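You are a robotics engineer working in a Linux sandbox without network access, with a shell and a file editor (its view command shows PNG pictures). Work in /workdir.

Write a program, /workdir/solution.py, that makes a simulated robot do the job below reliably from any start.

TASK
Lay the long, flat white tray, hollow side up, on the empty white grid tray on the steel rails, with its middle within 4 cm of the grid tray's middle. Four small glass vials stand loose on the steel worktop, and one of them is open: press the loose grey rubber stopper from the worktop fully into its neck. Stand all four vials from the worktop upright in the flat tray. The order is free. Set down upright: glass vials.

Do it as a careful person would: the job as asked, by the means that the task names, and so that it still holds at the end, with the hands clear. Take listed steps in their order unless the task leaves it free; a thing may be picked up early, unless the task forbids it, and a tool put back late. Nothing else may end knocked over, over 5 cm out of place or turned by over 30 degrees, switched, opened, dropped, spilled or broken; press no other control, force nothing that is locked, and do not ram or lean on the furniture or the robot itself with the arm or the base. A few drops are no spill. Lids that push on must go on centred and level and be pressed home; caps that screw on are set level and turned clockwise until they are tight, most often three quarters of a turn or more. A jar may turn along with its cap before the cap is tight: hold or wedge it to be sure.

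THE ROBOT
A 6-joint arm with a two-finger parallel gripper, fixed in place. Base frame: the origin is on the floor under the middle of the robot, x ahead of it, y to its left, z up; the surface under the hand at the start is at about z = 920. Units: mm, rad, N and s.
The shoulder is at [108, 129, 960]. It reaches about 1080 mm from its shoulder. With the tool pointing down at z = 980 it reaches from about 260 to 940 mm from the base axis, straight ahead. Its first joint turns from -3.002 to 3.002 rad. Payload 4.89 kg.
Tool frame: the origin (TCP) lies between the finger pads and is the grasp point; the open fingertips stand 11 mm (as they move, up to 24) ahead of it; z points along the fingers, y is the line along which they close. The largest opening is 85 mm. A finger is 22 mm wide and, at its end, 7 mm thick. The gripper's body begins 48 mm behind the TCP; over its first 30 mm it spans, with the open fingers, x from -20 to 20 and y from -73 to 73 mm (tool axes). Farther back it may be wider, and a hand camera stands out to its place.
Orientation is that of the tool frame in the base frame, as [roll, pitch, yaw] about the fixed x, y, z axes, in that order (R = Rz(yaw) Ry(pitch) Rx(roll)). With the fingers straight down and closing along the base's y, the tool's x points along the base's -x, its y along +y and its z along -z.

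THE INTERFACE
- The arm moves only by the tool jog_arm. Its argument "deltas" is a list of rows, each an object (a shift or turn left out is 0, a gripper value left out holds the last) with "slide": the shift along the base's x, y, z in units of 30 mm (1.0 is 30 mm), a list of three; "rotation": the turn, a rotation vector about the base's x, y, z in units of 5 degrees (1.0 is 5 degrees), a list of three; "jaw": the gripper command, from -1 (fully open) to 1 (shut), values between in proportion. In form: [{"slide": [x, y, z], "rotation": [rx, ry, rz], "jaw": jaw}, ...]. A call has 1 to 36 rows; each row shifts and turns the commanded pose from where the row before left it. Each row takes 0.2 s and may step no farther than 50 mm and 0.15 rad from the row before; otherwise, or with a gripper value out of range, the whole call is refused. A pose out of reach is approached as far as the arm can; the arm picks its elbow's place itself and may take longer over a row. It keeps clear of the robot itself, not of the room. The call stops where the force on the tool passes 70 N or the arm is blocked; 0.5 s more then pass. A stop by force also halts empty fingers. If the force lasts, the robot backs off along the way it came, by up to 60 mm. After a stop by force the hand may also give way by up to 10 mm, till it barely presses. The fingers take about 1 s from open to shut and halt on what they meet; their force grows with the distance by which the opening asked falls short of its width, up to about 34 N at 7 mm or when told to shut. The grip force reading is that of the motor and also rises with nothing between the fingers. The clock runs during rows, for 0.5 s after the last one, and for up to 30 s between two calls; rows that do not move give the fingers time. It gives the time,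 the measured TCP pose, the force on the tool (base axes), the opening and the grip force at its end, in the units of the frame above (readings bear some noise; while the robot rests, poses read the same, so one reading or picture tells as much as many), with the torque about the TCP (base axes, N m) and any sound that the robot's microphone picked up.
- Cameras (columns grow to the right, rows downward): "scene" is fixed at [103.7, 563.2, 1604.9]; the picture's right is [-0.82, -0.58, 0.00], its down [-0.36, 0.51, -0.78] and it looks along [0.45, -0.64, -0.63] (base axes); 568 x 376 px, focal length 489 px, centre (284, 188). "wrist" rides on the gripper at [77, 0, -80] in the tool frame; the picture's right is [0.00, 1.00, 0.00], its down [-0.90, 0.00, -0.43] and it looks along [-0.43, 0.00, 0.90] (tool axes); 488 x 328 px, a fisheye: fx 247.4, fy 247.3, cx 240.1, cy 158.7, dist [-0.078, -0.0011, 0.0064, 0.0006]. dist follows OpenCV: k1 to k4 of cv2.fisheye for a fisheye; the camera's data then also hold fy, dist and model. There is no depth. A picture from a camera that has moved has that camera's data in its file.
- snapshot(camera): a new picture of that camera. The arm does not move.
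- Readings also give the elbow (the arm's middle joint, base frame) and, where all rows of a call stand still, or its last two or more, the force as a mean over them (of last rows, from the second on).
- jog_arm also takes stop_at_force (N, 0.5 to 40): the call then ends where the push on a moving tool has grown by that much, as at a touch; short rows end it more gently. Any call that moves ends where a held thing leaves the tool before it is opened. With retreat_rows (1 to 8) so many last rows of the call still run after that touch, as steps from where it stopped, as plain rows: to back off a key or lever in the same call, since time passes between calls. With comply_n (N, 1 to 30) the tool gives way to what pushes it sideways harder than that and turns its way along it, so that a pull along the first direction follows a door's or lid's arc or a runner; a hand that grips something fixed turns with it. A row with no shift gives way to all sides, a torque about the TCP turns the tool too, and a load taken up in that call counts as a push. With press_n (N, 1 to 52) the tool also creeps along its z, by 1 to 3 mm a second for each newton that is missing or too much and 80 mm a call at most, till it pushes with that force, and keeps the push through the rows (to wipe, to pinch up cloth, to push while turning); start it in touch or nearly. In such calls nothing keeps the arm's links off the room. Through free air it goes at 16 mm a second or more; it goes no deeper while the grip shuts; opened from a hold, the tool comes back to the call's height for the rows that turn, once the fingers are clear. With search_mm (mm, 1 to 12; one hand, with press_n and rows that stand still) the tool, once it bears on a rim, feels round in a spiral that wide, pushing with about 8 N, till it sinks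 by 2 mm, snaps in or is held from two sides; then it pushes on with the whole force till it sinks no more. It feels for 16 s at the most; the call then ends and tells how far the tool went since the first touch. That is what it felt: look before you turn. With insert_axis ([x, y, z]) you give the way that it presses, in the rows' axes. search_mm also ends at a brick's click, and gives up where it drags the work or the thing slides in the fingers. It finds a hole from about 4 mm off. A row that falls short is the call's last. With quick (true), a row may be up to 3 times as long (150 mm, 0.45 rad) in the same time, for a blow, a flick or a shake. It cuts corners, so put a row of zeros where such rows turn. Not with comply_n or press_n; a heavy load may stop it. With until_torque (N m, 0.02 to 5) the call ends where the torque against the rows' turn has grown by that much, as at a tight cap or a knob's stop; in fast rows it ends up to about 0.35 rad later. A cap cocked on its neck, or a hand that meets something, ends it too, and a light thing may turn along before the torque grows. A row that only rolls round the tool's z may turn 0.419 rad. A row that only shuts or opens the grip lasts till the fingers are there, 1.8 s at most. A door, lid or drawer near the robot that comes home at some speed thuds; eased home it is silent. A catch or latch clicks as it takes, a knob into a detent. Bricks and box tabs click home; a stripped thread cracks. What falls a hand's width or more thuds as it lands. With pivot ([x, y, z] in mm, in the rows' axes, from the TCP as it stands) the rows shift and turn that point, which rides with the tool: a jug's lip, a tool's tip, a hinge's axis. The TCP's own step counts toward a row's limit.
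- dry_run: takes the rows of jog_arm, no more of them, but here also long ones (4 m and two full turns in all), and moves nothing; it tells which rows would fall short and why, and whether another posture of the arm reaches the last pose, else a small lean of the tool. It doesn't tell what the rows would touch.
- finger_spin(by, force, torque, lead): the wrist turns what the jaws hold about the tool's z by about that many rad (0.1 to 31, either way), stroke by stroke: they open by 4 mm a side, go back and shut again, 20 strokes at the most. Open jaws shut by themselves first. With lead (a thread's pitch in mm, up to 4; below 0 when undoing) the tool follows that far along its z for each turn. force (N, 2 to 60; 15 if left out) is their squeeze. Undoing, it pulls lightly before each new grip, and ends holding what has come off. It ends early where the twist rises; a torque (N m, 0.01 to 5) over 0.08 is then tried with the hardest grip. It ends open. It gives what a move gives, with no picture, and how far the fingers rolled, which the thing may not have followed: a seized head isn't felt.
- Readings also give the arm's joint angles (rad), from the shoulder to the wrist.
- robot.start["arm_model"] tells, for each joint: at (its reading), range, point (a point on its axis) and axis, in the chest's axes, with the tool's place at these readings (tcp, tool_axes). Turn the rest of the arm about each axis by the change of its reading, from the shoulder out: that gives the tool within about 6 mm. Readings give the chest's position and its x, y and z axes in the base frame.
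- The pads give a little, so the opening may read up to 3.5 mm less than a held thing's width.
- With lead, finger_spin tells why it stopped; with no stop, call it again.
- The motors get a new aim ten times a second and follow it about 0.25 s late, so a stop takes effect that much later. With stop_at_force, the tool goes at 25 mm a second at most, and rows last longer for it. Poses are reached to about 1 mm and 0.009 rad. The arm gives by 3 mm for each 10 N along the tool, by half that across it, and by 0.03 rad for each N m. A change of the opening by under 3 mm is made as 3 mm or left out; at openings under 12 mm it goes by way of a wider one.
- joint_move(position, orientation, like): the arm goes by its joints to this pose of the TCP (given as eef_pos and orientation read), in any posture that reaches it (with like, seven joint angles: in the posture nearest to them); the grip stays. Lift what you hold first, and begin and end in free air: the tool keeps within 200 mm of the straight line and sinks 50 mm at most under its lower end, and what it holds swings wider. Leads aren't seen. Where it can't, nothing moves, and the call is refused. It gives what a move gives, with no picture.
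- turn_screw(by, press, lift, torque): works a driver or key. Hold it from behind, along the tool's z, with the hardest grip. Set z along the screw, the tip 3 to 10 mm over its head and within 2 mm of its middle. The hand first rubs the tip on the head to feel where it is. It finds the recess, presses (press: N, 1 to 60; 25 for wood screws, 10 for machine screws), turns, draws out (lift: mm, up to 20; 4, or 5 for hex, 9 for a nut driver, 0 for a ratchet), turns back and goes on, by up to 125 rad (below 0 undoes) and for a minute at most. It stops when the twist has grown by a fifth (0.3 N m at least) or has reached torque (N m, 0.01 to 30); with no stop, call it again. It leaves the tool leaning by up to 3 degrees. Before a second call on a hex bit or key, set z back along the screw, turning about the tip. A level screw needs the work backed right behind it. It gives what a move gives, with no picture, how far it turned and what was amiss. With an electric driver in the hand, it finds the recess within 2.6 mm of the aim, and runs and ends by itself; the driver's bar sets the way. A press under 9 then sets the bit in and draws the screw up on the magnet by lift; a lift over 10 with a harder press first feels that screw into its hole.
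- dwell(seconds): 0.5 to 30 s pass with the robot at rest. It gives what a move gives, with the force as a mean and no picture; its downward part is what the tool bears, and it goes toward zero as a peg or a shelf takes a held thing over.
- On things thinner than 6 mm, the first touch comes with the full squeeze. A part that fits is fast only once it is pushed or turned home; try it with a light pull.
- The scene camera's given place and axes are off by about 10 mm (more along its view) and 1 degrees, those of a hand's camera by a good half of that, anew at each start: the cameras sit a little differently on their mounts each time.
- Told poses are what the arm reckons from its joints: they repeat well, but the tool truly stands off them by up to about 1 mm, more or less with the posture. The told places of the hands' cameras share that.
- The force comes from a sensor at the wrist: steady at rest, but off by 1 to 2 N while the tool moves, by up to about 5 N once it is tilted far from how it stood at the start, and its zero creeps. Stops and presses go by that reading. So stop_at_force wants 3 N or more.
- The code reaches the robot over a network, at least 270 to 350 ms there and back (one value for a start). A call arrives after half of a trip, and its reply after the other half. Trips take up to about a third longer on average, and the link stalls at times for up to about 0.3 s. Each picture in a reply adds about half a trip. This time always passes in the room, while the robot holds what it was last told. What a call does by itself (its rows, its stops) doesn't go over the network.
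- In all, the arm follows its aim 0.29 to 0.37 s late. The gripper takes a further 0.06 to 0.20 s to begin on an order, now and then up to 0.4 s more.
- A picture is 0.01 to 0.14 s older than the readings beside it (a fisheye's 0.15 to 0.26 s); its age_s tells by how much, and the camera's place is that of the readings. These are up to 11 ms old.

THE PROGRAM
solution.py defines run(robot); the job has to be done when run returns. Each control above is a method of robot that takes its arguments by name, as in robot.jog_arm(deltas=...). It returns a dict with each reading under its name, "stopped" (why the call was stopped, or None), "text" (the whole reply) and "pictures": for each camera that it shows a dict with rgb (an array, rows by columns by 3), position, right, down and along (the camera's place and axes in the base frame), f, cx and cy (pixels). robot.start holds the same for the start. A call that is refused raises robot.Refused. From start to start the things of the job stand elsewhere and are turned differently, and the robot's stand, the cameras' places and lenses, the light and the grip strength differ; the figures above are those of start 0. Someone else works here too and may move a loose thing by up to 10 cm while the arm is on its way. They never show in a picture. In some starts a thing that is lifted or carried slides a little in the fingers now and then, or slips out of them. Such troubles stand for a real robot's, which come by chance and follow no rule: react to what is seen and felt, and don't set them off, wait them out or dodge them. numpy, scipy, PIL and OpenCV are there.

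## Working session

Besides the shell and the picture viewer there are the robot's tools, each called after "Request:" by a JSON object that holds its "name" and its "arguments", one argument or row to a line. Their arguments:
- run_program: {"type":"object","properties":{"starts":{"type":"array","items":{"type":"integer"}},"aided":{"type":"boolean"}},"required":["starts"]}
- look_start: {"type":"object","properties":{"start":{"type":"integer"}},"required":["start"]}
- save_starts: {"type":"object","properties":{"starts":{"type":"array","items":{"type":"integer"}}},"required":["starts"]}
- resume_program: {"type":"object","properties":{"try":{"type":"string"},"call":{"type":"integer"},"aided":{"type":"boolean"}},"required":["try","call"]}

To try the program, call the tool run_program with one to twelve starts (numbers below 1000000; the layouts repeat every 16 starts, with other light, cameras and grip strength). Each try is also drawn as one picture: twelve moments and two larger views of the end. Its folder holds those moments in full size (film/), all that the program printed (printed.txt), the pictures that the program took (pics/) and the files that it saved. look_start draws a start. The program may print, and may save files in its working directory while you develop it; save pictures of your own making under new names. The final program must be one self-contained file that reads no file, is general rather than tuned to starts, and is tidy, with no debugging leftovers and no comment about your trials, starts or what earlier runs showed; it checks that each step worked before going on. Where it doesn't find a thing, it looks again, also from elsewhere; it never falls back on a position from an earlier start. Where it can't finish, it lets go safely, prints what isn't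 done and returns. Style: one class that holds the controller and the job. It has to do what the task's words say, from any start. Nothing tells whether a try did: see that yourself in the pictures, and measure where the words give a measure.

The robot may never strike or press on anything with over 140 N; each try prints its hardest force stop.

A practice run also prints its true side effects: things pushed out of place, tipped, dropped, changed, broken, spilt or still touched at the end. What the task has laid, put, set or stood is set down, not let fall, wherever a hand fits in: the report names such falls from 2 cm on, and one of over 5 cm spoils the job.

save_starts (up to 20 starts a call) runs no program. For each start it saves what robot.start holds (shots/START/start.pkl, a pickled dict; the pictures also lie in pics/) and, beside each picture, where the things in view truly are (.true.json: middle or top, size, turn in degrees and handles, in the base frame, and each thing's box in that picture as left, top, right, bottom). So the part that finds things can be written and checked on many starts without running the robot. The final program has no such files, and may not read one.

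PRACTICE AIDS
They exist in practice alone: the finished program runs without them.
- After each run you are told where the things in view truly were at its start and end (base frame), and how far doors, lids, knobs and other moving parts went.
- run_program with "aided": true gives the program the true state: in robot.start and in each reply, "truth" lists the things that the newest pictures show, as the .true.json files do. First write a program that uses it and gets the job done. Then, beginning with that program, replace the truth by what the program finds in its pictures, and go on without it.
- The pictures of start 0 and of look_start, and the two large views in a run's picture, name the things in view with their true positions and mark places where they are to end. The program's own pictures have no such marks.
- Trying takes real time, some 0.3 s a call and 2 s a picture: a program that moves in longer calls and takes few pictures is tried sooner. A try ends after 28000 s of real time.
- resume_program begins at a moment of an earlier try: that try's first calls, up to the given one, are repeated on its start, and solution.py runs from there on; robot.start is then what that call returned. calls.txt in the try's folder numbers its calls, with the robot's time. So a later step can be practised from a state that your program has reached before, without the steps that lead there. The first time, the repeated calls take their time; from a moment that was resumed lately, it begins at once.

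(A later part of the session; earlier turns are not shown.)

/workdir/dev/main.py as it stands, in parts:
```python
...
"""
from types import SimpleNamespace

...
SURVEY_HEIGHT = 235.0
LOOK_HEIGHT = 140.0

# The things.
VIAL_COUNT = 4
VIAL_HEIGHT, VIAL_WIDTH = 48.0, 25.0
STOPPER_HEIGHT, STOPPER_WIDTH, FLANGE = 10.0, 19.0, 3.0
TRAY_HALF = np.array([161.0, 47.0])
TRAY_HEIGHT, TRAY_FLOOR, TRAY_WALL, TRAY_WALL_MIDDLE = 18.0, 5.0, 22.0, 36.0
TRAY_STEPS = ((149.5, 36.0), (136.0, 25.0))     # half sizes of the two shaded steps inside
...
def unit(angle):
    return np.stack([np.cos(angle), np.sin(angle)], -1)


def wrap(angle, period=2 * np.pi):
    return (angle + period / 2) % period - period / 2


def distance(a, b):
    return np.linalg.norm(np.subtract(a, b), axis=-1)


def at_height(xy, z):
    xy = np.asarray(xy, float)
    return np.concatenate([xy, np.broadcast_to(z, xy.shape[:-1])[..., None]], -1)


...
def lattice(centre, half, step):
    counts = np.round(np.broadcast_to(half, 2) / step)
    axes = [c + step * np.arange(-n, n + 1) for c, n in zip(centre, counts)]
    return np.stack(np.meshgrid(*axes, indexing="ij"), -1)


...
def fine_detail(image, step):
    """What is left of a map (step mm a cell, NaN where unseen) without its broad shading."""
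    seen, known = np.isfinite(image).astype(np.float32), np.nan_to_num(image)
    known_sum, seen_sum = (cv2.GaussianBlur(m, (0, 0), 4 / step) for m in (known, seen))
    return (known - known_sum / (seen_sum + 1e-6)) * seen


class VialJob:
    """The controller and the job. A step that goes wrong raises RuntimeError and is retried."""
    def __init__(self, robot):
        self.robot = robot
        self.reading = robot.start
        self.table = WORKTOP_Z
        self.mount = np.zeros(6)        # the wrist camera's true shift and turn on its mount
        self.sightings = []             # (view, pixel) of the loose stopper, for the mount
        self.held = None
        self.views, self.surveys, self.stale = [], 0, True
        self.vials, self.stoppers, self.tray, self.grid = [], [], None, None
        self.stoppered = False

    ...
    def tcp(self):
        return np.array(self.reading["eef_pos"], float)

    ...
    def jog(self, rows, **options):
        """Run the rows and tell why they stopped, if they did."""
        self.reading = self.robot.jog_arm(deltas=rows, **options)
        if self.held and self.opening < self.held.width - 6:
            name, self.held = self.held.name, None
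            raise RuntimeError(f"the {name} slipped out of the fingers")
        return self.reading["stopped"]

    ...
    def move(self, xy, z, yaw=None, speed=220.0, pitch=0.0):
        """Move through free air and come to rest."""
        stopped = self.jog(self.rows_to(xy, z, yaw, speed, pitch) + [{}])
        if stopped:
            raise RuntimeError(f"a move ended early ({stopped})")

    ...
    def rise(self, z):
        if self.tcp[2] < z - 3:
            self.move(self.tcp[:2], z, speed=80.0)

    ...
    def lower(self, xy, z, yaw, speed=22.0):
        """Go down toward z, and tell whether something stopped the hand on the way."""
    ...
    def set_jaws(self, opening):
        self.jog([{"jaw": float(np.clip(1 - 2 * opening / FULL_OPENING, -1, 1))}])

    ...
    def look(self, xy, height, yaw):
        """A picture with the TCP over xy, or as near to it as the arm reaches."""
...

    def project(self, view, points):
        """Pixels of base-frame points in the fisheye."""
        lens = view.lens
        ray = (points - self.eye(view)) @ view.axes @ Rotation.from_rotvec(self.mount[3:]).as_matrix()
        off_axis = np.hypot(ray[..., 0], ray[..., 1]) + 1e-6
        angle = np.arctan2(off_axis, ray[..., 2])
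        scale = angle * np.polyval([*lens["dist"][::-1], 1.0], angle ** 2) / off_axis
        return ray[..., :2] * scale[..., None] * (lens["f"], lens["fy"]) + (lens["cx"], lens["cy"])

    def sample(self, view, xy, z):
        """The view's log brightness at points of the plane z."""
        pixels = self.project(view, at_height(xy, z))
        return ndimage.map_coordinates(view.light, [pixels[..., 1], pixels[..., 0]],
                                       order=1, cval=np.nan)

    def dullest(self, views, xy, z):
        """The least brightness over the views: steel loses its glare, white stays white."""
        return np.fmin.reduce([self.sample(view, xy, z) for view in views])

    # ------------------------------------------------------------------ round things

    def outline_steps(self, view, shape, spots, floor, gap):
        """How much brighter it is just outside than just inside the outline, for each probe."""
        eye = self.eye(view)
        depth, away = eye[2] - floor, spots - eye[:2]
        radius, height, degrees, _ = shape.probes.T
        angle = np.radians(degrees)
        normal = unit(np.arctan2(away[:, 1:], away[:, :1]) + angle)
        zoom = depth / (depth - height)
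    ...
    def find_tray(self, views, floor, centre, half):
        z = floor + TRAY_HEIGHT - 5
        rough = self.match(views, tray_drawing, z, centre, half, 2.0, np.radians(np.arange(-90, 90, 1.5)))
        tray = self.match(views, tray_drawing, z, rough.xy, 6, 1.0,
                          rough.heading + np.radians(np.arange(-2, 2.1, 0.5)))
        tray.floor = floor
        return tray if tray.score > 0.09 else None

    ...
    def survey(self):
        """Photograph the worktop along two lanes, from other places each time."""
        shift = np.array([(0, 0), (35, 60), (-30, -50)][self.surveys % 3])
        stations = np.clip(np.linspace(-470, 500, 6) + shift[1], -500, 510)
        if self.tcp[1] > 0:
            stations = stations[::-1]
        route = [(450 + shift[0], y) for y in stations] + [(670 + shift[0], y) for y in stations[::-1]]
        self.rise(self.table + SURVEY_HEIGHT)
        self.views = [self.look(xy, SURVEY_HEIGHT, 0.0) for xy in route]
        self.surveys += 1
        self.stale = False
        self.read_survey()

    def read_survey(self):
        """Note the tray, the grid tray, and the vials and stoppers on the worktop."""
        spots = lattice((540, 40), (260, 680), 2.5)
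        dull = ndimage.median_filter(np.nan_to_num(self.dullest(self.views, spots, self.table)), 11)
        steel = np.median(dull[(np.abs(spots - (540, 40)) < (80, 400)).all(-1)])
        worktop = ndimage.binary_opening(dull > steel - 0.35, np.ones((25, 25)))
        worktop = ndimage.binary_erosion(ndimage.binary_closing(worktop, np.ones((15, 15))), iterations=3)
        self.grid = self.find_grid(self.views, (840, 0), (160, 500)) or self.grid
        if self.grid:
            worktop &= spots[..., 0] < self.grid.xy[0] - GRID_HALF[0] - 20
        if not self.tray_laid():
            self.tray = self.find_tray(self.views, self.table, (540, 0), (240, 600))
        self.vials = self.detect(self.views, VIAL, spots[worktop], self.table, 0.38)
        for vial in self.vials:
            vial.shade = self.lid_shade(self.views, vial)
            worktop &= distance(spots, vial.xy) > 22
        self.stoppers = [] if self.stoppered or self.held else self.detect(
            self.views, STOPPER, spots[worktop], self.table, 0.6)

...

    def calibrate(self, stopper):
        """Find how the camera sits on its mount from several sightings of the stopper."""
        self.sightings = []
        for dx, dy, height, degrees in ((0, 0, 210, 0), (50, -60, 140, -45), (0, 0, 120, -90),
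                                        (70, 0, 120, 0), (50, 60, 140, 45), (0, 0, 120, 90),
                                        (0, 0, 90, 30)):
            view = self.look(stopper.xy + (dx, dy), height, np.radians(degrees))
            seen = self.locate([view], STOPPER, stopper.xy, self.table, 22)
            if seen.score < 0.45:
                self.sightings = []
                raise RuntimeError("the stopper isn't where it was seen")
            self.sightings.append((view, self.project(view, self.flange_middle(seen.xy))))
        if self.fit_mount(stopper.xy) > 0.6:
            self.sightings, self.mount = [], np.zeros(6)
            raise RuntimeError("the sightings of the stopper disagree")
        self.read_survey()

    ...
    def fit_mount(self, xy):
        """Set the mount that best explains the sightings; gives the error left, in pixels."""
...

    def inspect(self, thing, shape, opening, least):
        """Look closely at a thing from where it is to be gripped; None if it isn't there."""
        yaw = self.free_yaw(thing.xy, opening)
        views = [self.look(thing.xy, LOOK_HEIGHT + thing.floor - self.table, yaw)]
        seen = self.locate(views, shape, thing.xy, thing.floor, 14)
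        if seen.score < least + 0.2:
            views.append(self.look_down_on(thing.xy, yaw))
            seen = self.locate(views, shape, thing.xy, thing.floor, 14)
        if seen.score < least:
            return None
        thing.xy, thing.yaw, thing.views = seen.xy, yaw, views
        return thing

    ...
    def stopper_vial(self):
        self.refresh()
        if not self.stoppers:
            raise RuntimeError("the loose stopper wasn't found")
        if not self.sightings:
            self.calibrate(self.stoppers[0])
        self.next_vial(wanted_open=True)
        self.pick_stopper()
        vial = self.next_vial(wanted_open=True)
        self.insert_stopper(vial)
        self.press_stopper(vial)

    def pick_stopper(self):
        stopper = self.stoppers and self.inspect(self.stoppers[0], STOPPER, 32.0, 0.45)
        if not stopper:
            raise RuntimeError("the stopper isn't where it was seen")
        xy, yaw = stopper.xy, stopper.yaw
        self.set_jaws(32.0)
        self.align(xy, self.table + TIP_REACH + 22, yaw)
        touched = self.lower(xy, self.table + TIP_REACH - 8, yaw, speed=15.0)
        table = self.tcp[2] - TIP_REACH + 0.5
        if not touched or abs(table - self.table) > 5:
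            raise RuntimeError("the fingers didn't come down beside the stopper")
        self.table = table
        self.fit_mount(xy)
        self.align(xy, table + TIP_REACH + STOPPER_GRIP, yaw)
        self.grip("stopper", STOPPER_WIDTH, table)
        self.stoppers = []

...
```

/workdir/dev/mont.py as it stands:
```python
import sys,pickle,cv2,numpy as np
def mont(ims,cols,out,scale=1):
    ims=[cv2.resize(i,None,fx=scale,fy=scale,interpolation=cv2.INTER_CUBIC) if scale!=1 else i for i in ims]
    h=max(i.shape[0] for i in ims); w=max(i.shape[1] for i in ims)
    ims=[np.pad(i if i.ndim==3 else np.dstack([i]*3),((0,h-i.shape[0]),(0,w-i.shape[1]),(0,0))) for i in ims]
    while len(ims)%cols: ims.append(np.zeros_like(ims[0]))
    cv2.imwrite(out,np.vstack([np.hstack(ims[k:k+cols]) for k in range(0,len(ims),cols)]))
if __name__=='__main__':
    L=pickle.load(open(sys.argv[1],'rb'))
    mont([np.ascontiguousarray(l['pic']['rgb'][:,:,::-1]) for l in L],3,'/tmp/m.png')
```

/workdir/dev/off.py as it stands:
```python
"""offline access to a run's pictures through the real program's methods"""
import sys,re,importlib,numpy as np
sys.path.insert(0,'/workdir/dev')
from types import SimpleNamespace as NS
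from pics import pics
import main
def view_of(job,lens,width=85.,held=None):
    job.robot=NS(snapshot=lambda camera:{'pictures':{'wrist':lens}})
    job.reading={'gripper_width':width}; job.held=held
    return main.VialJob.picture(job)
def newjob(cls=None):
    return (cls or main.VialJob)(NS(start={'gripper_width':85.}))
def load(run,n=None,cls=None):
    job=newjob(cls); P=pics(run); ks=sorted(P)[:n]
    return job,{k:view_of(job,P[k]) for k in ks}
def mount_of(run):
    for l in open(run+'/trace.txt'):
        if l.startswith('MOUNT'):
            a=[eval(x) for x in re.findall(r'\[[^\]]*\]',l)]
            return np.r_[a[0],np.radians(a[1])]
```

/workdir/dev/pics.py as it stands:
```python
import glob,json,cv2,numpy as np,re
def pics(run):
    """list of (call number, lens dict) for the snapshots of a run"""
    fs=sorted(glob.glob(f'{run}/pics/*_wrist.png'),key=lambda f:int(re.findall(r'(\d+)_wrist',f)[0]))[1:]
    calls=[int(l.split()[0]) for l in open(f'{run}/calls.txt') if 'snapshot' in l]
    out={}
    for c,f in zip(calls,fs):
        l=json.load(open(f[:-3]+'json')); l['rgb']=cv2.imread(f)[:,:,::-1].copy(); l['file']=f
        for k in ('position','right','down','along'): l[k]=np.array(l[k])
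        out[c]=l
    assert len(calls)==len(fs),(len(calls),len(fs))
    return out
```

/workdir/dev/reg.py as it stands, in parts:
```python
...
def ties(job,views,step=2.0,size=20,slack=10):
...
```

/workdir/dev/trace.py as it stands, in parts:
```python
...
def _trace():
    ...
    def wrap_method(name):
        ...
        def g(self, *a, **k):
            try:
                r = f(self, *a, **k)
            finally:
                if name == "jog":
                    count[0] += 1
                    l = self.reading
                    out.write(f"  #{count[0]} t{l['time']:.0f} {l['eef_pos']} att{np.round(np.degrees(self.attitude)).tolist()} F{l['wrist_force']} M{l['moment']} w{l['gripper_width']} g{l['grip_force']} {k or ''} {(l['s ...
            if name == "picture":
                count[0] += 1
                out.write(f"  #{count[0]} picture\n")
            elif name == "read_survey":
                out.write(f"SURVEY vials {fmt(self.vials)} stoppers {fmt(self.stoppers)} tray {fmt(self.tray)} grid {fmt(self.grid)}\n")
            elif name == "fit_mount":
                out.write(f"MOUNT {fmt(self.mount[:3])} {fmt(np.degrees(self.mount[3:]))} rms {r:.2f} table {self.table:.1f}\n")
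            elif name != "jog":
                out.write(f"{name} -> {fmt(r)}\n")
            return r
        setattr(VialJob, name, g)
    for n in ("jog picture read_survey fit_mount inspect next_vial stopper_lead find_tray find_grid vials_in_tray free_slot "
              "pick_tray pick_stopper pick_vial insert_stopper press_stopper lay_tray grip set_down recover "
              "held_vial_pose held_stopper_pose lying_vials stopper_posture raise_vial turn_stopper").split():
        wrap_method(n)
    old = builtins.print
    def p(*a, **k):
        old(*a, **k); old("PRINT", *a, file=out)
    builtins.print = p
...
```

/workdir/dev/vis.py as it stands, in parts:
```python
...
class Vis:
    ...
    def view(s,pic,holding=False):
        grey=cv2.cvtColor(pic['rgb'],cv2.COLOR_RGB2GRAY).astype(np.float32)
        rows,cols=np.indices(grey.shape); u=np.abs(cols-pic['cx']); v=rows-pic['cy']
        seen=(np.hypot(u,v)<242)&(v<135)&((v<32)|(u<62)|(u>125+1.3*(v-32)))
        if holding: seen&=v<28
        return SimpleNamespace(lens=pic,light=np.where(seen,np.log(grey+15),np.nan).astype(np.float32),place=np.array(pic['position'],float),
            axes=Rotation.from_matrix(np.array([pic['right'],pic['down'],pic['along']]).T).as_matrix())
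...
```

```bash
cd /workdir && cat > dev/reg3.py <<'E'
from reg import *
from mont import mont
ims=[]
for run in ('runs/008_start20','runs/008_start21','runs/007_start3'):
    job,V=load(run,19); views=list(V.values()); job.mount=mount_of(run)
    T=ties(job,views[:12])
    spots=lattice((540,40),(260,680),1.0)
    maps=np.array([np.tanh(fine_detail(job.sample(v,spots,920.),1.0)/0.04) for v in views[:12]])
    im=cv2.cvtColor(np.uint8(np.clip(128+maps.sum(0)*60,0,255)),cv2.COLOR_GRAY2BGR)
    for a,b,p,q,s in T:
        P=(p-spots[0,0])[::-1]; Q=P+5*(q-p)[::-1]
        cv2.line(im,tuple(np.int32(P)),tuple(np.int32(Q)),(0,0,255) if distance(p,q)>1 else (0,255,0),1)
        cv2.circle(im,tuple(np.int32(Q)),1,(0,0,255) if distance(p,q)>1 else (0,255,0),1)
    ims.append(im[:480])
mont(ims,1,'/tmp/m.png')
E
python3 dev/reg3.py
```

```text
(no output)
```

View /tmp/m.png

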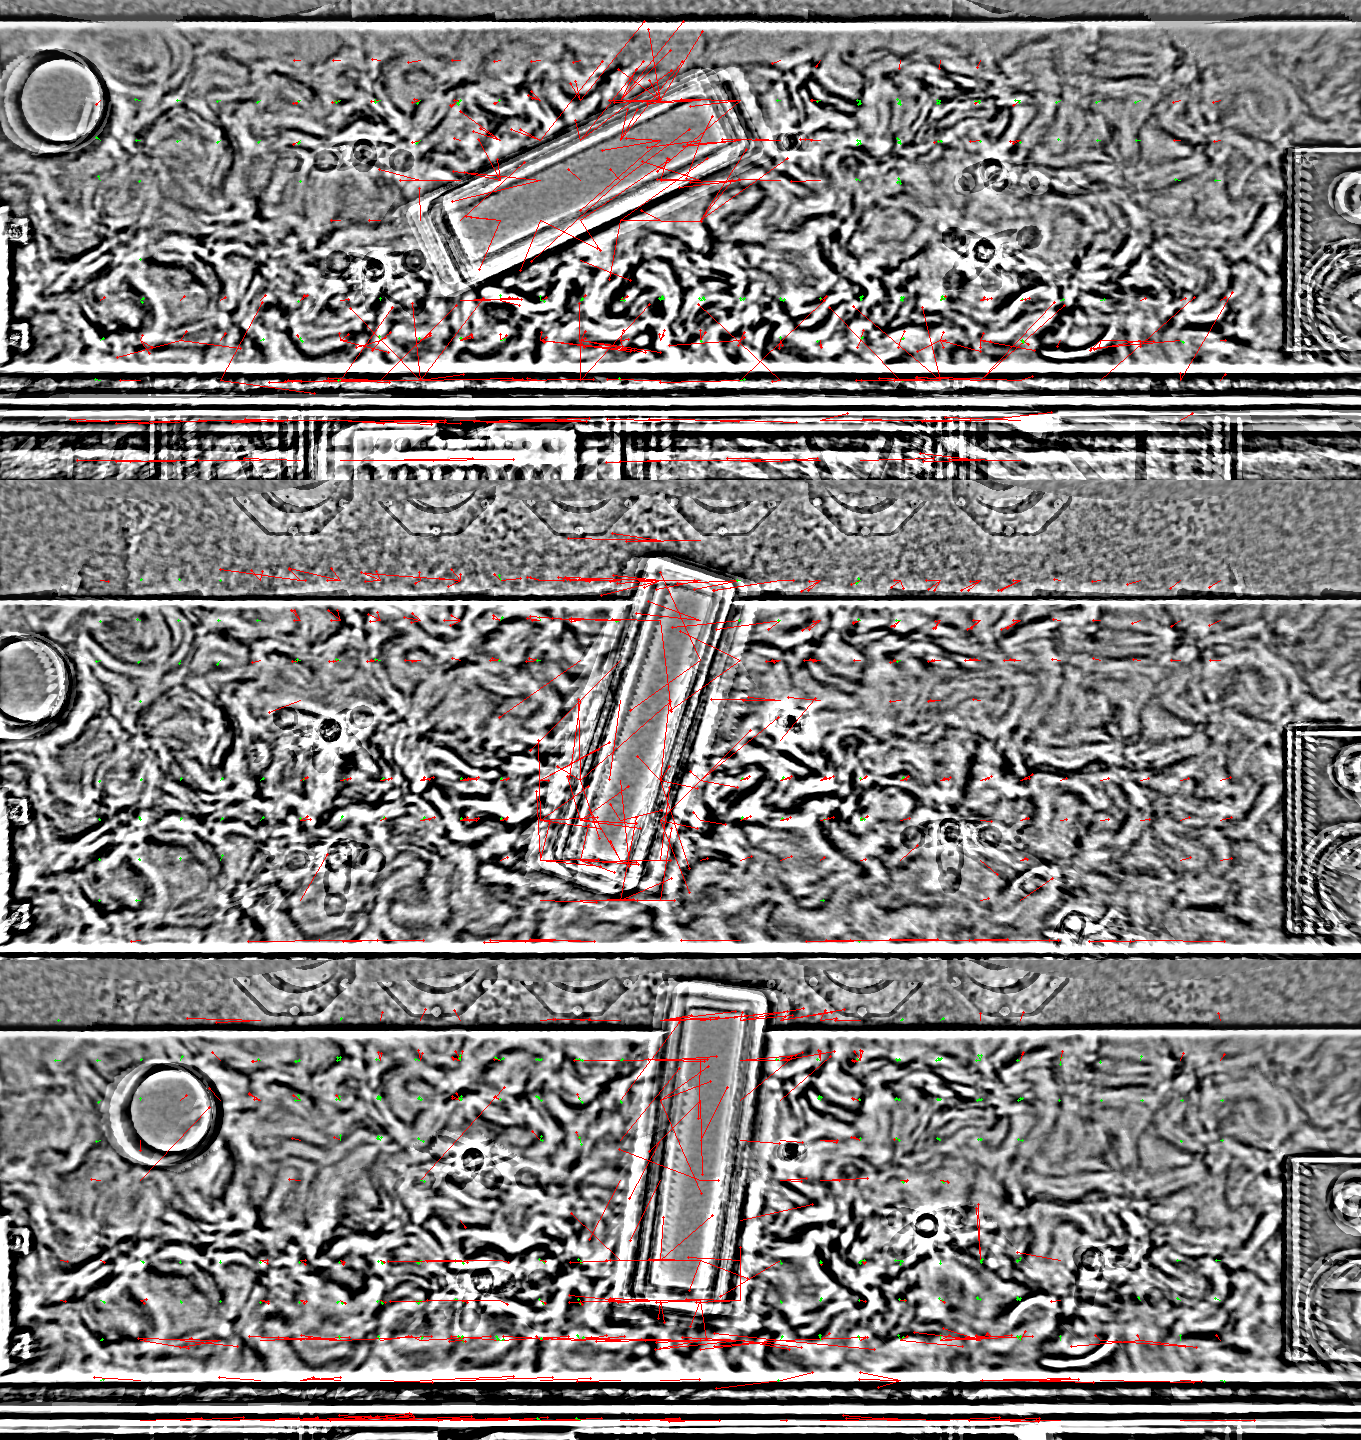

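```bash
cd /workdir && cat > dev/reg4.py <<'E'
from off import *
from main import *
import time,glob,itertools
def sight(self,view,points): return (points - self.eye(view)) @ view.axes @ Rotation.from_rotvec(self.mount[3:]).as_matrix()
def landing(self,view,rays,z):
    eye, rays = self.eye(view), rays @ Rotation.from_rotvec(-self.mount[3:]).as_matrix() @ view.axes.T
    return eye[:2] + rays[..., :2] * (z - eye[2]) / rays[..., 2:]
def ties(self,views,step=2.0,win=25):
    spots=lattice((540,40),(260,680),step)
    maps=[np.where(distance(spots,self.eye(v)[:2])<1.3*(self.eye(v)[2]-self.table),self.sample(v,spots,self.table),np.nan) for v in views]
    grain=[np.uint8(128+127*np.tanh(fine_detail(m,step)/0.04)) for m in maps]
    out=[]
    for a,b in itertools.combinations(range(len(views)),2):
        shared=cv2.erode(np.uint8(np.isfinite(maps[a]+maps[b])),np.ones((win,win)))
        cells=cv2.goodFeaturesToTrack(grain[a],60,0.02,win/2,mask=shared,blockSize=win)
        if cells is None: continue
        moved=cv2.calcOpticalFlowPyrLK(grain[a],grain[b],cells,None,winSize=(win,win),maxLevel=1)[0]
        back=cv2.calcOpticalFlowPyrLK(grain[b],grain[a],moved,None,winSize=(win,win),maxLevel=1)[0]
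        ok=distance(back,cells)[:,0]<0.2
        out.append([(views[k],sight(self,views[k],at_height(spots[0,0]+step*c[ok,0,::-1],self.table))) for k,c in ((a,cells),(b,moved))])
    return out
def fit(self,T,fss):
    def misses(): return np.concatenate([landing(self,*a,self.table)-landing(self,*b,self.table) for a,b in T])
    def err(m):
        self.mount=m
        return np.r_[w*0+(misses()*w[:,None]).ravel()[:0].sum(),0][:0].tolist()+[] if False else np.r_[(misses()*w[:,None]).ravel(),m[:3]*(0.3,0.3,0.05),m[3:]*40]
    for fs in fss:
        w=1/(1+(distance(misses(),0)/fs)**2)
        self.mount=least_squares(err,self.mount,x_scale=[1,1,1,4e-3,4e-3,4e-3],max_nfev=3).x
    e=distance(misses(),0)
    return np.median(e),(e<0.7).sum(),len(e)
def show(m): return np.round(np.r_[m[:3],np.degrees(m[3:])],2)
np.set_printoptions(suppress=True)
if __name__=='__main__':
  for run in sorted(glob.glob('runs/00[78]_*')):
    job,V=load(run,19); views=list(V.values()); ref=mount_of(run)
    print(run,show(ref) if ref is not None else None)
    for n in (12,19):
        job.mount=np.zeros(6);t=time.time()
        for fss in ((8,4,2),(2,1,1),(0.6,0.6,0.6)):
            T=ties(job,views[:n]); r=fit(job,T,fss)
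        d=''
        if ref is not None:
            v=views[15]; m=job.mount.copy(); e=v.lens['position']; P=at_height(e[:2]+np.array([[0,0],[77,0]]),950.)
            job.mount=ref; ry=sight(job,v,P); job.mount=m; d=np.round(landing(job,v,ry,950.)-P[:,:2],2).tolist()
        print('   ',n,show(job.mount),np.round(r,2),round(time.time()-t,1),d)
E
python3 dev/reg4.py
```

```text
runs/007_start0 [ 0.97  0.42 -3.32  0.59 -0.09  0.04]
    12 [-0.02  0.04 -2.7   0.69 -0.33  0.09] [  0.53 412.   646.  ] 1.2 [[-0.4, -1.58], [-0.78, -1.77]]
    19 [ 1.84  0.37 -2.51  0.65 -0.32  0.09] [   0.54  809.   1295.  ] 2.4 [[0.1, 0.31], [-0.28, 0.12]]
runs/007_start3 [-1.15  3.67 -4.08  0.19 -0.22 -0.29]
    12 [ 0.5   1.12 -5.94  0.26 -0.46 -0.3 ] [  0.54 376.   603.  ] 1.1 [[-3.3, 1.03], [-3.08, 0.9]]
    19 [-0.11  3.6  -4.61  0.15 -0.44 -0.3 ] [   0.6  671.  1166. ] 2.3 [[-0.18, 0.44], [0.04, 0.32]]
runs/008_start17 [-3.07 -0.28  1.79  0.24  0.51  0.04]
    12 [0.02 0.31 2.37 0.2  0.17 0.18] [  0.48 415.   597.  ] 1.1 [[0.91, 2.35], [0.79, 1.98]]
    19 [-1.96 -0.63  1.93  0.19  0.17  0.18] [   0.48  836.   1203.  ] 2.2 [[-0.09, 0.38], [-0.19, 0.02]]
runs/008_start18 [ -5.9   -0.75 -10.84  -0.4    0.22   0.27]
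    12 [-0.01  0.12 -9.68 -0.41  0.14  0.23] [  0.59 353.   612.  ] 1.1 [[1.31, 5.57], [1.01, 5.57]]
    19 [ -5.51  -1.05 -10.2   -0.42   0.15   0.24] [   0.54  717.   1206.  ] 2.2 [[0.06, 0.13], [-0.23, 0.13]]
runs/008_start20 [-0.85  0.5   6.24  0.1   0.54  0.16]
    12 [-0.4  -0.44  6.7   0.01  0.39  0.2 ] [  0.48 388.   592.  ] 1.1 [[-0.38, 0.11], [-0.71, -0.02]]
    19 [-0.25 -0.29  6.78 -0.05  0.38  0.2 ] [   0.6  636.  1131. ] 2.3 [[-0.05, 0.25], [-0.36, 0.11]]
runs/008_start21 [-0.09 -2.53  3.84  0.37 -0.    0.06]
    12 [-0.42 -0.21  6.87  0.48 -0.23  0.04] [  0.49 361.   551.  ] 1.1 [[3.08, -0.94], [2.2, -1.05]]
    19 [ 0.89 -2.96  5.62  0.41 -0.21  0.05] [   0.59  624.   1069.  ] 2.2 [[0.25, 0.42], [-0.61, 0.31]]
runs/008_start22 [-3.23  6.83 -0.29 -0.74  0.26 -0.16]
    12 [-0.12 -0.26 -2.63 -0.76  0.13 -0.13] [  1. 213. 564.] 1.1 [[-7.33, 2.77], [-7.73, 2.66]]
    19 [-2.79  6.2   0.4  -0.85  0.16 -0.11] [   0.9  440.  1077. ] 2.3 [[0.1, 0.21], [-0.25, 0.1]]
runs/008_start23 None
    12 [  0.12   0.18 -13.91   0.2    0.32  -0.81] [  0.67 376.   718.  ] 1.1 
    19 [  1.11   0.8  -13.81   0.23   0.31  -0.82] [   0.69 1126.   2214.  ] 2.6 
runs/008_start24 [ 0.57  1.2   7.82  0.06 -0.04 -0.63]
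    12 [-0.11 -0.43  7.54 -0.05 -0.29 -0.61] [  0.71 248.   501.  ] 1.1 [[-1.27, -1.3], [-1.42, -1.47]]
    19 [ 1.35  0.41  8.   -0.1  -0.28 -0.61] [   0.71  488.   1003.  ] 2.4 [[-0.17, 0.2], [-0.32, 0.04]]
runs/008_start25 [-1.16 -0.54 -1.43 -0.02  0.24  0.28]
    12 [-0.01 -0.03 -1.3  -0.11  0.05  0.24] [  0.67 362.   693.  ] 1.1 [[0.79, 0.59], [0.89, 0.52]]
    19 [-0.38 -0.71 -1.63 -0.05  0.07  0.25] [   0.59  979.   1632.  ] 2.3 [[-0.17, 0.28], [-0.1, 0.22]]
```

```bash
cd /workdir && cp dev/main.py dev/main_v1.py && python3 - <<'E'
import re
s=open('dev/main.py').read()
a=s.index('    def calibrate(self, stopper):'); b=s.index('    def inspect(self, thing')
s=s[:a]+s[b:]
s=s.replace('''        self.sightings = []             # (view, pixel) of the loose stopper, for the mount
''','')
s=s.replace('''        if not self.sightings:
            self.calibrate(self.stoppers[0])
''','')
s=s.replace('''        self.table = table
        self.fit_mount(xy)
''','''        self.mount[:3] += (table - self.table) * self.views[0].axes[2]
        self.table = table
''')
s=s.replace('''    def project(self, view, points):
        """Pixels of base-frame points in the fisheye."""
        lens = view.lens
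        ray = (points - self.eye(view)) @ view.axes @ Rotation.from_rotvec(self.mount[3:]).as_matrix()
''','''    def gaze(self, view):
        return view.axes @ Rotation.from_rotvec(self.mount[3:]).as_matrix()

    def project(self, view, points):
        """Pixels of base-frame points in the fisheye."""
        lens, ray = view.lens, (points - self.eye(view)) @ self.gaze(view)
''')
s=s.replace('''    # ------------------------------------------------------------------ round things
''','''    def tie_marks(self, views):
        """For pairs of views, the rays in both to the same marks in the worktop's steel."""
        step, window = 2.0, 25
        spots = lattice(*BENCH, step)
        maps = [np.where(distance(spots, eye[:2]) < 1.3 * (eye[2] - self.table),
                         self.sample(view, spots, self.table), np.nan)
                for view, eye in zip(views, map(self.eye, views))]
        grain = [np.uint8(128 + 127 * np.tanh(fine_detail(m, step) / 0.04)) for m in maps]

        def follow(cells, a, b):
            return cv2.calcOpticalFlowPyrLK(grain[a], grain[b], cells, None,
                                            winSize=(window, window), maxLevel=1)[0]

        def rays(view, cells):
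            points = at_height(spots[0, 0] + step * cells[:, 0, ::-1], self.table)
            return view, (points - self.eye(view)) @ self.gaze(view)

        for a, b in combinations(range(len(views)), 2):
            shared = cv2.erode(np.uint8(np.isfinite(maps[a] + maps[b])), np.ones((window, window)))
            cells = cv2.goodFeaturesToTrack(grain[a], 60, 0.02, window / 2, mask=shared, blockSize=window)
            if cells is not None:
                moved = follow(cells, a, b)
                sure = distance(follow(moved, b, a), cells)[:, 0] < 0.2
                yield rays(views[a], cells[sure]), rays(views[b], moved[sure])

    def calibrate(self, views):
        """Find how the camera sits on its mount, so that the worktop's marks agree in all views."""
        def landing(view, rays):
            eye, rays = self.eye(view), rays @ self.gaze(view).T
            return eye[:2] + rays[:, :2] * (self.table - eye[2]) / rays[:, 2:]

        def misses():
            return np.concatenate([landing(*first) - landing(*second) for first, second in ties])

        def errors(mount, weights):
            self.mount = mount
            return np.r_[(misses() * weights[:, None]).ravel(), mount[:3] * 0.1, mount[3:] * 40]

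        for tolerances in ((8, 4, 2), (3, 2, 1), (1, 1, 1), (0.6, 0.6, 0.6)):
            ties = list(self.tie_marks(views))
            for tolerance in tolerances:
                weights = 1 / (1 + (distance(misses(), 0) / tolerance) ** 2)
                self.mount = least_squares(errors, self.mount, args=(weights,), x_scale="jac", max_nfev=3).x

    # ------------------------------------------------------------------ round things
''')
s=s.replace('''        self.rise(self.table + SURVEY_HEIGHT)
        self.views = [self.look(xy, SURVEY_HEIGHT, 0.0) for xy in route]
        self.surveys += 1
''','''        turned = [] if self.surveys else [self.look(np.add(BENCH[0], offset), height, np.radians(degrees))
                                          for *offset, height, degrees in TURNED_VIEWS]
        self.rise(self.table + SURVEY_HEIGHT)
        self.views = [self.look(xy, SURVEY_HEIGHT, 0.0) for xy in route]
        if turned:
            self.calibrate(turned + self.views)
        self.surveys += 1
''')
s=s.replace('''        spots = lattice((540, 40), (260, 680), 2.5)
''','''        spots = lattice(*BENCH, 2.5)
''').replace("np.abs(spots - (540, 40))","np.abs(spots - BENCH[0])")
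s=s.replace('''LOOK_HEIGHT = 140.0
''','''LOOK_HEIGHT = 140.0

# The middle and half size of the area that is searched, and views over it (x, y, height, yaw in
# degrees) that show how the wrist camera sits on its mount.
BENCH = (540, 40), (260, 680)
TURNED_VIEWS = ((50, -150, 140, -45), (0, -150, 130, -90), (0, -150, 130, 90), (60, 0, 130, 0),
                (0, 150, 130, -90), (0, 150, 130, 90), (50, 150, 140, 45))
''')
s=s.replace('from types import','from itertools import combinations\nfrom types import')
open('dev/main.py','w').write(s)
t=open('dev/trace.py').read()
t=t.replace('''elif name == "fit_mount":''','''elif name == "calibrate":''').replace(" rms {r:.2f}","").replace("read_survey fit_mount","read_survey calibrate")
open('dev/trace.py','w').write(t)
E
cat > dev/exp_tray.py <<'E'

def run(robot):
    j = VialJob(robot)
    j.survey()
    tray = j.tray
    yaw = wrap(tray.heading, np.pi)
    log = open("exp.txt", "w", buffering=1)
    rng = np.random.default_rng(0)
    for rep in range(3):
        for tip, ask in ((1.6, 15), (0.6, 15), (0.6, 19), (1.6, 19), (0.6, 0), (7.0, 0), (2.6, 15)):
            views = [j.look(tray.xy, 180, y) for y in (yaw,)]
            tray = j.find_tray(views, j.table, tray.xy, 60) or tray
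            yaw = wrap(tray.heading, np.pi)
            side = 1 if rep % 2 == 0 else -1
            xy = tray.xy + side * (TRAY_WALL_MIDDLE + (5 if tip > 5 else 0) + rng.uniform(-1.5, 1.5)) * unit(yaw + np.pi / 2)
            j.set_jaws(44.0 if tip < 5 else 24)
            j.move(xy, 975, yaw)
            j.lower(xy, 940, yaw, speed=18.0)
            z0 = j.tcp[2]
            j.move(xy, z0 + (2.3 + tip if tip < 5 else 1.0), yaw)
            z1 = j.tcp[2]
            j.set_jaws(ask)
            r = j.reading
            s = f"tip {tip} ask {ask} side {side} touch {z0:.1f} at {z1:.1f} -> z {j.tcp[2]:.1f} w {j.opening} g {r['grip_force']} F {r['wrist_force']} {r['stopped'] or ''}"
            z2 = j.tcp[2]
            j.move(xy, z2 + 25, yaw, speed=50)
            j.jog([{}] * 20)
            r = j.reading
            s += f" | up w {j.opening} F {r['wrist_force']} M {r['moment']}"
            j.lower(xy, z2 - 6, yaw, speed=15)
            s += f" | down dz {j.tcp[2] - z2:.1f} w {j.opening}"
            print(s, file=log)
            j.set_jaws(40 if tip < 5 else 24)
            j.rise(1030)
E
cat dev/main.py dev/exp_tray.py dev/trace.py > solution.py
```

```text
(no output)
```

Request:
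{"name": "run_program", "arguments": {
  "starts": [17,21]
}}

```text
start 17: the program ran to its end; ended at 835 s after 393 calls; force stops 0; side effects: none; picture: runs/009_start17/film.png
truly, at the start (base frame, mm): flat white tray middle [450.0, -304.0, 929.0], turned 153.0 degrees; central grid tray top top [816.0, -176.0, 948.0], turned -90.0 degrees; glass vial middle [420.0, -92.0, 944.0], turned 95.0 degrees; flat tray well top [450.0, -304.0, 925.0], turned 153.0 degrees; stoppered vial middle [550.0, -444.0, 944.0], turned -90.0 degrees; stoppered vial middle [430.0, -454.0, 944.0], turned -90.0 degrees; stoppered vial middle [530.0, 166.0, 944.0], turned -90.0 degrees; rubber stopper middle [530.0, 166.0, 966.0], turned -90.0 degrees; rubber stopper middle [420.0, 150.0, 925.0], turned -90.0 degrees; lane stop peg middle [720.0, 305.0, 928.0], slid to 0.0 (shut 0.0, open 25.0)
truly, at the end (base frame, mm): flat white tray middle [496.0, -317.0, 929.0], turned 152.0 degrees; central grid tray top top [816.0, -176.0, 948.0], turned -90.0 degrees; glass vial middle [420.0, -92.0, 944.0], turned 95.0 degrees; flat tray well top [496.0, -317.0, 925.0], turned 152.0 degrees; stoppered vial middle [550.0, -444.0, 944.0], turned -90.0 degrees; stoppered vial middle [430.0, -454.0, 944.0], turned -90.0 degrees; stoppered vial middle [530.0, 166.0, 944.0], turned -90.0 degrees; rubber stopper middle [550.0, -444.0, 966.0], turned -90.0 degrees; rubber stopper middle [430.0, -454.0, 966.0], turned -90.0 degrees; central grid tray middle [816.0, -176.0, 934.0], turned -90.0 degrees; infeed switch middle [528.0, -675.0, 991.0], turned to 0.0 degrees (shut 0.0, open 60.0); main switch middle [602.0, -675.0, 991.0], turned to 60.0 degrees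 (shut 0.0, open 60.0)
truly, parts that move: lane stop peg slides from 0 (shut) to 25 (open) mm: 0 at the start, 0 to 0 on the way, 0 at the end; digital scale tare button slides from 0 (shut) to 2 (open) mm: -0 at the start, -0 to -0 on the way, -0 at the end; doser plunger slides from 0 (shut) to 20 (open) mm: -0 at the start, -0 to -0 on the way, -0 at the end; infeed switch turns from 0 (shut) to 60 (open) degrees: 0 at the start, 0 to 0 on the way, 0 at the end; main switch turns from 0 (shut) to 60 (open) degrees: 60 at the start, 60 to 60 on the way, 60 at the end; outfeed switch turns from 0 (shut) to 60 (open) degrees: 0 at the start, 0 to 0 on the way, 0 at the end; fill button slides from 0 (shut) to 4 (open) mm: -0 at the start, -0 to -0 on the way, -0 at the end; turntable switch turns from 0 (shut) to 60 (open) degrees: 0 at the start, 0 to 0 on the way, 0 at the end

start 21: the program ran to its end; ended at 871 s after 392 calls; force stops 0; side effects: none; picture: runs/009_start21/film.png
truly, at the start (base frame, mm): flat white tray middle [523.0, 2.0, 929.0], turned -18.0 degrees; central grid tray top top [916.0, -176.0, 948.0], turned -90.0 degrees; glass vial middle [722.0, 433.0, 944.0], turned -52.0 degrees; flat tray well top [523.0, 2.0, 925.0], turned -18.0 degrees; stoppered vial middle [650.0, -301.0, 944.0], turned -90.0 degrees; stoppered vial middle [530.0, -311.0, 944.0], turned -90.0 degrees; stoppered vial middle [630.0, 309.0, 944.0], turned -90.0 degrees; rubber stopper middle [530.0, -311.0, 966.0], turned -90.0 degrees; rubber stopper middle [650.0, -301.0, 966.0], turned -90.0 degrees; rubber stopper middle [520.0, 150.0, 925.0], turned -90.0 degrees
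truly, at the end (base frame, mm): flat white tray middle [592.0, -55.0, 929.0], turned -21.0 degrees; central grid tray top top [916.0, -176.0, 948.0], turned -90.0 degrees; glass vial middle [722.0, 433.0, 944.0], turned -52.0 degrees; flat tray well top [592.0, -55.0, 925.0], turned -21.0 degrees; stoppered vial middle [650.0, -301.0, 944.0], turned -90.0 degrees; stoppered vial middle [530.0, -311.0, 944.0], turned -90.0 degrees; stoppered vial middle [630.0, 309.0, 944.0], turned -90.0 degrees; rubber stopper middle [520.0, 150.0, 925.0], turned -90.0 degrees; rubber stopper middle [650.0, -301.0, 966.0], turned -90.0 degrees; rubber stopper middle [530.0, -311.0, 966.0], turned -90.0 degrees; rubber stopper middle [630.0, 309.0, 966.0], turned -90.0 degrees; central grid tray middle [916.0, -176.0, 934.0], turned -90.0 degrees; lane stop peg middle [820.0, 305.0, 928.0], slid to 0.0 (shut 0.0, open 25.0)
truly, parts that move: lane stop peg slides from 0 (shut) to 25 (open) mm: 0 at the start, 0 to 0 on the way, 0 at the end; infeed switch turns from 0 (shut) to 60 (open) degrees: 0 at the start, 0 to 0 on the way, 0 at the end; main switch turns from 0 (shut) to 60 (open) degrees: 60 at the start, 60 to 60 on the way, 60 at the end; outfeed switch turns from 0 (shut) to 60 (open) degrees: 0 at the start, 0 to 0 on the way, 0 at the end; turntable switch turns from 0 (shut) to 60 (open) degrees: 0 at the start, 0 to 0 on the way, 0 at the end; fill button slides from 0 (shut) to 4 (open) mm: -0 at the start, -0 to -0 on the way, -0 at the end; doser plunger slides from 0 (shut) to 20 (open) mm: -0 at the start, -0 to -0 on the way, -0 at the end; digital scale tare button slides from 0 (shut) to 2 (open) mm: -0 at the start, -0 to -0 on the way, -0 at the end
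```

```bash
cd /workdir && for s in 17 21; do grep -h "MOUNT\|SURVEY" runs/009_start$s/trace.txt | cut -c1-600; cat runs/009_start$s/exp.txt; done
```

```text
MOUNT [-1.98, -0.74, 1.92] [0.18, 0.18, 0.18] table 920.0
SURVEY vials [{xy=[530.45, 164.3] floor=920.00 score=0.90 shade=0.44} {xy=[550.05, -445.55] floor=920.00 score=0.75 shade=0.40} {xy=[429.95, -455.25] floor=920.00 score=0.66 shade=0.18} {xy=[420.4, -93.35] floor=920.00 score=0.65 shade=-0.16}] stoppers [{xy=[420.3, 148.5] floor=920.00 score=0.87}] tray {xy=[450.0, -305.0] heading=-0.46 score=0.25 floor=920.00} grid {xy=[816.0, -178.0] heading=0.00 score=0.29}
tip 1.6 ask 15 side 1 touch 946.3 at 950.6 -> z 950.6 w 21.6 g 29.2 F [-0.4, 0.7, -0.5]  | up w 21.6 F [0.0, 0.6, -3.1] M [-0.01, -0.03, 0.0] | down dz -0.2 w 21.6
tip 0.6 ask 15 side 1 touch 959.2 at 962.2 -> z 962.2 w 14.3 g 0.1 F [-0.2, 0.1, -0.5]  | up w 14.3 F [-0.2, 0.6, -0.2] M [-0.12, -0.02, -0.01] | down dz -6.2 w 14.3
tip 0.6 ask 19 side 1 touch 946.4 at 948.9 -> z 949.2 w 21.6 g 17.9 F [-0.9, 0.6, 0.2]  | up w 21.6 F [-0.3, 0.4, -3.4] M [0.01, -0.07, -0.01] | down dz -0.2 w 21.6
tip 1.6 ask 19 side 1 touch 946.0 at 950.1 -> z 950.3 w 21.6 g 17.5 F [-0.2, 0.2, 0.9]  | up w 21.6 F [-0.2, 0.3, -3.0] M [0.03, -0.07, -0.01] | down dz 0.1 w 21.6
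tip 0.6 ask 0 side 1 touch 946.1 at 949.7 -> z 949.6 w 21.6 g 29.6 F [-1.0, 0.8, 2.3]  | up w 21.6 F [-0.2, -0.1, -3.4] M [0.08, -0.07, -0.02] | down dz -0.1 w 21.6
tip 7.0 ask 0 side 1 touch 954.0 at 955.1 -> z 955.1 w 10.4 g 29.0 F [0.3, -0.2, 0.0]  | up w 10.4 F [0.0, -0.1, -3.0] M [0.09, -0.05, -0.01] | down dz 1.6 w 10.4
tip 2.6 ask 15 side 1 touch 946.2 at 950.6 -> z 951.5 w 21.6 g 29.5 F [-0.3, 0.7, 0.1]  | up w 21.6 F [-0.3, 0.2, -3.6] M [0.04, -0.07, -0.01] | down dz 0.2 w 21.6
tip 1.6 ask 15 side -1 touch 946.1 at 950.4 -> z 950.4 w 21.6 g 29.8 F [-0.3, 0.2, -0.4]  | up w 21.6 F [-0.2, -0.1, -3.4] M [-0.11, 0.03, -0.01] | down dz 0.0 w 21.6
tip 0.6 ask 15 side -1 touch 946.4 at 949.1 -> z 949.1 w 21.6 g 29.4 F [-0.7, 0.4, 0.1]  | up w 21.6 F [-0.4, 0.1, -3.3] M [-0.13, 0.02, -0.02] | down dz -0.1 w 21.6
tip 0.6 ask 19 side -1 touch 946.1 at 949.4 -> z 949.3 w 21.6 g 17.1 F [-0.4, 0.6, -0.4]  | up w 21.6 F [-0.4, 0.3, -3.5] M [-0.15, 0.0, -0.01] | down dz 0.2 w 21.6
tip 1.6 ask 19 side -1 touch 946.2 at 950.1 -> z 950.2 w 21.6 g 17.9 F [-0.5, -0.1, 0.2]  | up w 21.6 F [0.0, 0.3, -3.9] M [-0.17, 0.05, -0.01] | down dz 0.2 w 21.6
tip 0.6 ask 0 side -1 touch 946.3 at 949.1 -> z 949.2 w 21.6 g 29.4 F [0.5, -0.6, -0.5]  | up w 21.6 F [-0.2, 0.1, -3.7] M [-0.13, 0.03, -0.01] | down dz 0.0 w 21.6
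tip 7.0 ask 0 side -1 touch 953.9 at 955.0 -> z 955.0 w 10.4 g 29.5 F [-0.1, -0.3, -0.2]  | up w 10.4 F [-0.1, 0.3, -3.6] M [-0.19, 0.05, -0.01] | down dz 0.1 w 10.4
tip 2.6 ask 15 side -1 touch 946.1 at 951.4 -> z 951.4 w 21.6 g 29.1 F [-0.3, 0.5, 3.5]  | up w 21.6 F [-0.5, 0.5, -3.7] M [-0.2, 0.0, -0.01] | down dz 0.0 w 21.6
tip 1.6 ask 15 side 1 touch 946.1 at 950.2 -> z 950.2 w 21.6 g 29.8 F [-0.7, 0.5, -0.6]  | up w 21.6 F [0.0, 0.0, -3.5] M [0.07, -0.04, -0.01] | down dz 0.3 w 21.6
tip 0.6 ask 15 side 1 touch 946.3 at 949.3 -> z 949.3 w 21.6 g 29.5 F [-0.2, 0.0, -0.3]  | up w 21.6 F [-0.2, -0.1, -3.8] M [0.08, -0.08, -0.02] | down dz 0.2 w 21.6
tip 0.6 ask 19 side 1 touch 946.2 at 949.5 -> z 949.4 w 21.6 g 17.5 F [-0.6, -0.2, -0.5]  | up w 21.6 F [-0.1, 0.2, -3.7] M [0.03, -0.05, -0.01] | down dz 0.0 w 21.6
tip 1.6 ask 19 side 1 touch 946.1 at 950.8 -> z 949.7 w 21.6 g 17.7 F [-1.1, 0.9, 0.9]  | up w 21.6 F [-0.5, 0.0, -3.8] M [0.05, -0.11, -0.02] | down dz 0.1 w 21.6
tip 0.6 ask 0 side 1 touch 946.3 at 949.8 -> z 949.6 w 21.6 g 29.6 F [-1.3, 0.5, 3.0]  | up w 21.6 F [0.0, 0.1, -3.9] M [0.05, -0.05, -0.03] | down dz -0.1 w 21.6
tip 7.0 ask 0 side 1 touch 953.8 at 955.1 -> z 955.1 w 10.4 g 30.0 F [-0.9, 0.5, -0.2]  | up w 10.4 F [-0.2, 0.0, -3.7] M [0.08, -0.07, -0.01] | down dz 0.0 w 10.4
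tip 2.6 ask 15 side 1 touch 946.3 at 950.8 -> z 950.9 w 21.6 g 29.4 F [0.0, 0.2, 0.9]  | up w 21.6 F [-0.4, -0.1, -3.8] M [0.09, -0.1, -0.02] | down dz 0.1 w 21.6
MOUNT [0.93, -2.91, 5.61] [0.43, -0.22, 0.05] table 920.0
SURVEY vials [{xy=[529.55, -310.45] floor=920.00 score=0.86 shade=0.55} {xy=[629.45, 308.9] floor=920.00 score=0.84 shade=0.40} {xy=[649.3, -300.55] floor=920.00 score=0.79 shade=0.33} {xy=[720.3, 433.1] floor=920.00 score=0.46 shade=-0.53}] stoppers [{xy=[519.3, 150.15] floor=920.00 score=0.90}] tray {xy=[523.0, 2.0] heading=-0.32 score=0.16 floor=920.00} grid {xy=[916.0, -176.0] heading=0.00 score=0.23}
tip 1.6 ask 15 side 1 touch 946.5 at 950.8 -> z 950.9 w 21.6 g 40.4 F [0.0, -0.2, 0.4]  | up w 21.6 F [0.0, 0.0, -3.1] M [0.1, -0.03, -0.02] | down dz 0.2 w 21.6
tip 0.6 ask 15 side 1 touch 946.7 at 949.3 -> z 949.2 w 21.6 g 40.2 F [-0.9, 0.3, 4.9]  | up w 21.6 F [-0.2, -0.1, -2.8] M [0.11, -0.06, -0.01] | down dz 0.1 w 21.6
tip 0.6 ask 19 side 1 touch 946.8 at 949.4 -> z 949.4 w 21.6 g 18.8 F [0.5, -0.5, -0.1]  | up w 21.6 F [0.0, -0.4, -3.0] M [0.16, -0.04, -0.02] | down dz 0.0 w 21.6
tip 1.6 ask 19 side 1 touch 946.7 at 950.9 -> z 950.9 w 21.6 g 20.6 F [0.2, -1.1, -0.2]  | up w 21.6 F [-0.5, -0.7, -2.7] M [0.2, -0.1, -0.02] | down dz 0.1 w 21.6
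tip 0.6 ask 0 side 1 touch 947.0 at 949.8 -> z 949.8 w 21.6 g 40.8 F [-0.2, -0.2, -0.2]  | up w 21.6 F [-0.2, -0.6, -3.4] M [0.19, -0.08, -0.02] | down dz 0.1 w 21.6
tip 7.0 ask 0 side 1 touch 954.4 at 955.3 -> z 955.4 w 10.3 g 40.6 F [0.0, -0.3, -0.1]  | up w 10.3 F [-0.3, -0.4, -3.8] M [0.17, -0.13, -0.01] | down dz 0.1 w 10.3
tip 2.6 ask 15 side 1 touch 953.9 at 959.2 -> z 959.2 w 14.7 g 0.1 F [0.3, -0.2, -0.5]  | up w 14.7 F [-0.4, -0.1, -0.3] M [0.02, -0.05, -0.01] | down dz -6.4 w 14.7
tip 1.6 ask 15 side -1 touch 946.7 at 950.6 -> z 951.1 w 21.6 g 39.7 F [-0.1, -0.9, 1.1]  | up w 21.6 F [-0.4, -0.2, -3.5] M [-0.05, 0.02, -0.01] | down dz 0.2 w 21.6
tip 0.6 ask 15 side -1 touch 946.7 at 949.3 -> z 949.3 w 21.6 g 40.1 F [-0.4, -1.2, 0.5]  | up w 21.6 F [0.0, -0.5, -3.8] M [-0.02, 0.05, -0.01] | down dz 0.2 w 21.6
tip 0.6 ask 19 side -1 touch 946.7 at 949.2 -> z 949.2 w 21.6 g 19.8 F [0.1, -0.4, -0.4]  | up w 21.6 F [0.0, -0.2, -3.7] M [-0.06, 0.03, -0.02] | down dz 0.2 w 21.6
tip 1.6 ask 19 side -1 touch 946.4 at 950.6 -> z 950.7 w 21.6 g 20.7 F [0.4, -0.2, 0.4]  | up w 21.6 F [-0.2, -0.4, -3.6] M [-0.03, 0.02, -0.02] | down dz -0.1 w 21.6
tip 0.6 ask 0 side -1 touch 946.7 at 949.4 -> z 949.5 w 21.6 g 40.6 F [0.5, -0.2, 1.1]  | up w 21.6 F [-0.4, 0.1, -4.0] M [-0.11, -0.01, -0.01] | down dz 0.0 w 21.6
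tip 7.0 ask 0 side -1 touch 954.2 at 955.5 -> z 955.5 w 10.3 g 40.8 F [0.0, 0.0, -0.1]  | up w 10.3 F [-0.2, 0.3, -3.7] M [-0.15, 0.02, -0.04] | down dz 0.2 w 10.3
tip 2.6 ask 15 side -1 touch 946.8 at 951.3 -> z 951.3 w 21.6 g 40.4 F [-0.3, -0.4, -0.6]  | up w 21.6 F [-0.2, 0.0, -3.7] M [-0.1, 0.01, -0.01] | down dz 0.1 w 21.6
tip 1.6 ask 15 side 1 touch 946.7 at 950.4 -> z 950.3 w 21.6 g 40.2 F [-0.7, -0.1, -0.3]  | up w 21.6 F [-0.1, 0.2, -3.7] M [0.08, -0.05, -0.01] | down dz 0.1 w 21.6
tip 0.6 ask 15 side 1 touch 946.5 at 949.5 -> z 949.6 w 21.6 g 40.1 F [0.2, -0.1, -0.7]  | up w 21.6 F [-0.8, 0.0, -3.5] M [0.11, -0.15, 0.0] | down dz 0.3 w 21.6
tip 0.6 ask 19 side 1 touch 946.3 at 949.2 -> z 949.3 w 21.6 g 19.7 F [-0.7, 0.2, -0.6]  | up w 21.6 F [-0.1, 0.2, -3.8] M [0.09, -0.07, -0.02] | down dz -0.1 w 21.6
tip 1.6 ask 19 side 1 touch 946.6 at 950.4 -> z 950.5 w 21.6 g 19.6 F [-0.5, -0.2, -0.5]  | up w 21.6 F [-0.6, -0.1, -3.7] M [0.14, -0.14, -0.02] | down dz 0.1 w 21.6
tip 0.6 ask 0 side 1 touch 946.5 at 949.8 -> z 949.7 w 21.6 g 40.6 F [-0.7, 0.1, -0.5]  | up w 21.6 F [-0.3, 0.1, -3.5] M [0.1, -0.09, -0.03] | down dz 0.2 w 21.6
tip 7.0 ask 0 side 1 touch 954.4 at 955.5 -> z 955.6 w 10.3 g 40.7 F [-0.6, 0.9, 0.7]  | up w 10.3 F [-0.5, 0.0, -3.8] M [0.13, -0.13, -0.03] | down dz -0.1 w 10.3
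tip 2.6 ask 15 side 1 touch 946.7 at 951.5 -> z 951.6 w 21.6 g 40.5 F [0.4, -0.1, -0.6]  | up w 21.6 F [-0.2, 0.3, -3.5] M [0.08, -0.08, -0.02] | down dz -0.1 w 21.6
```

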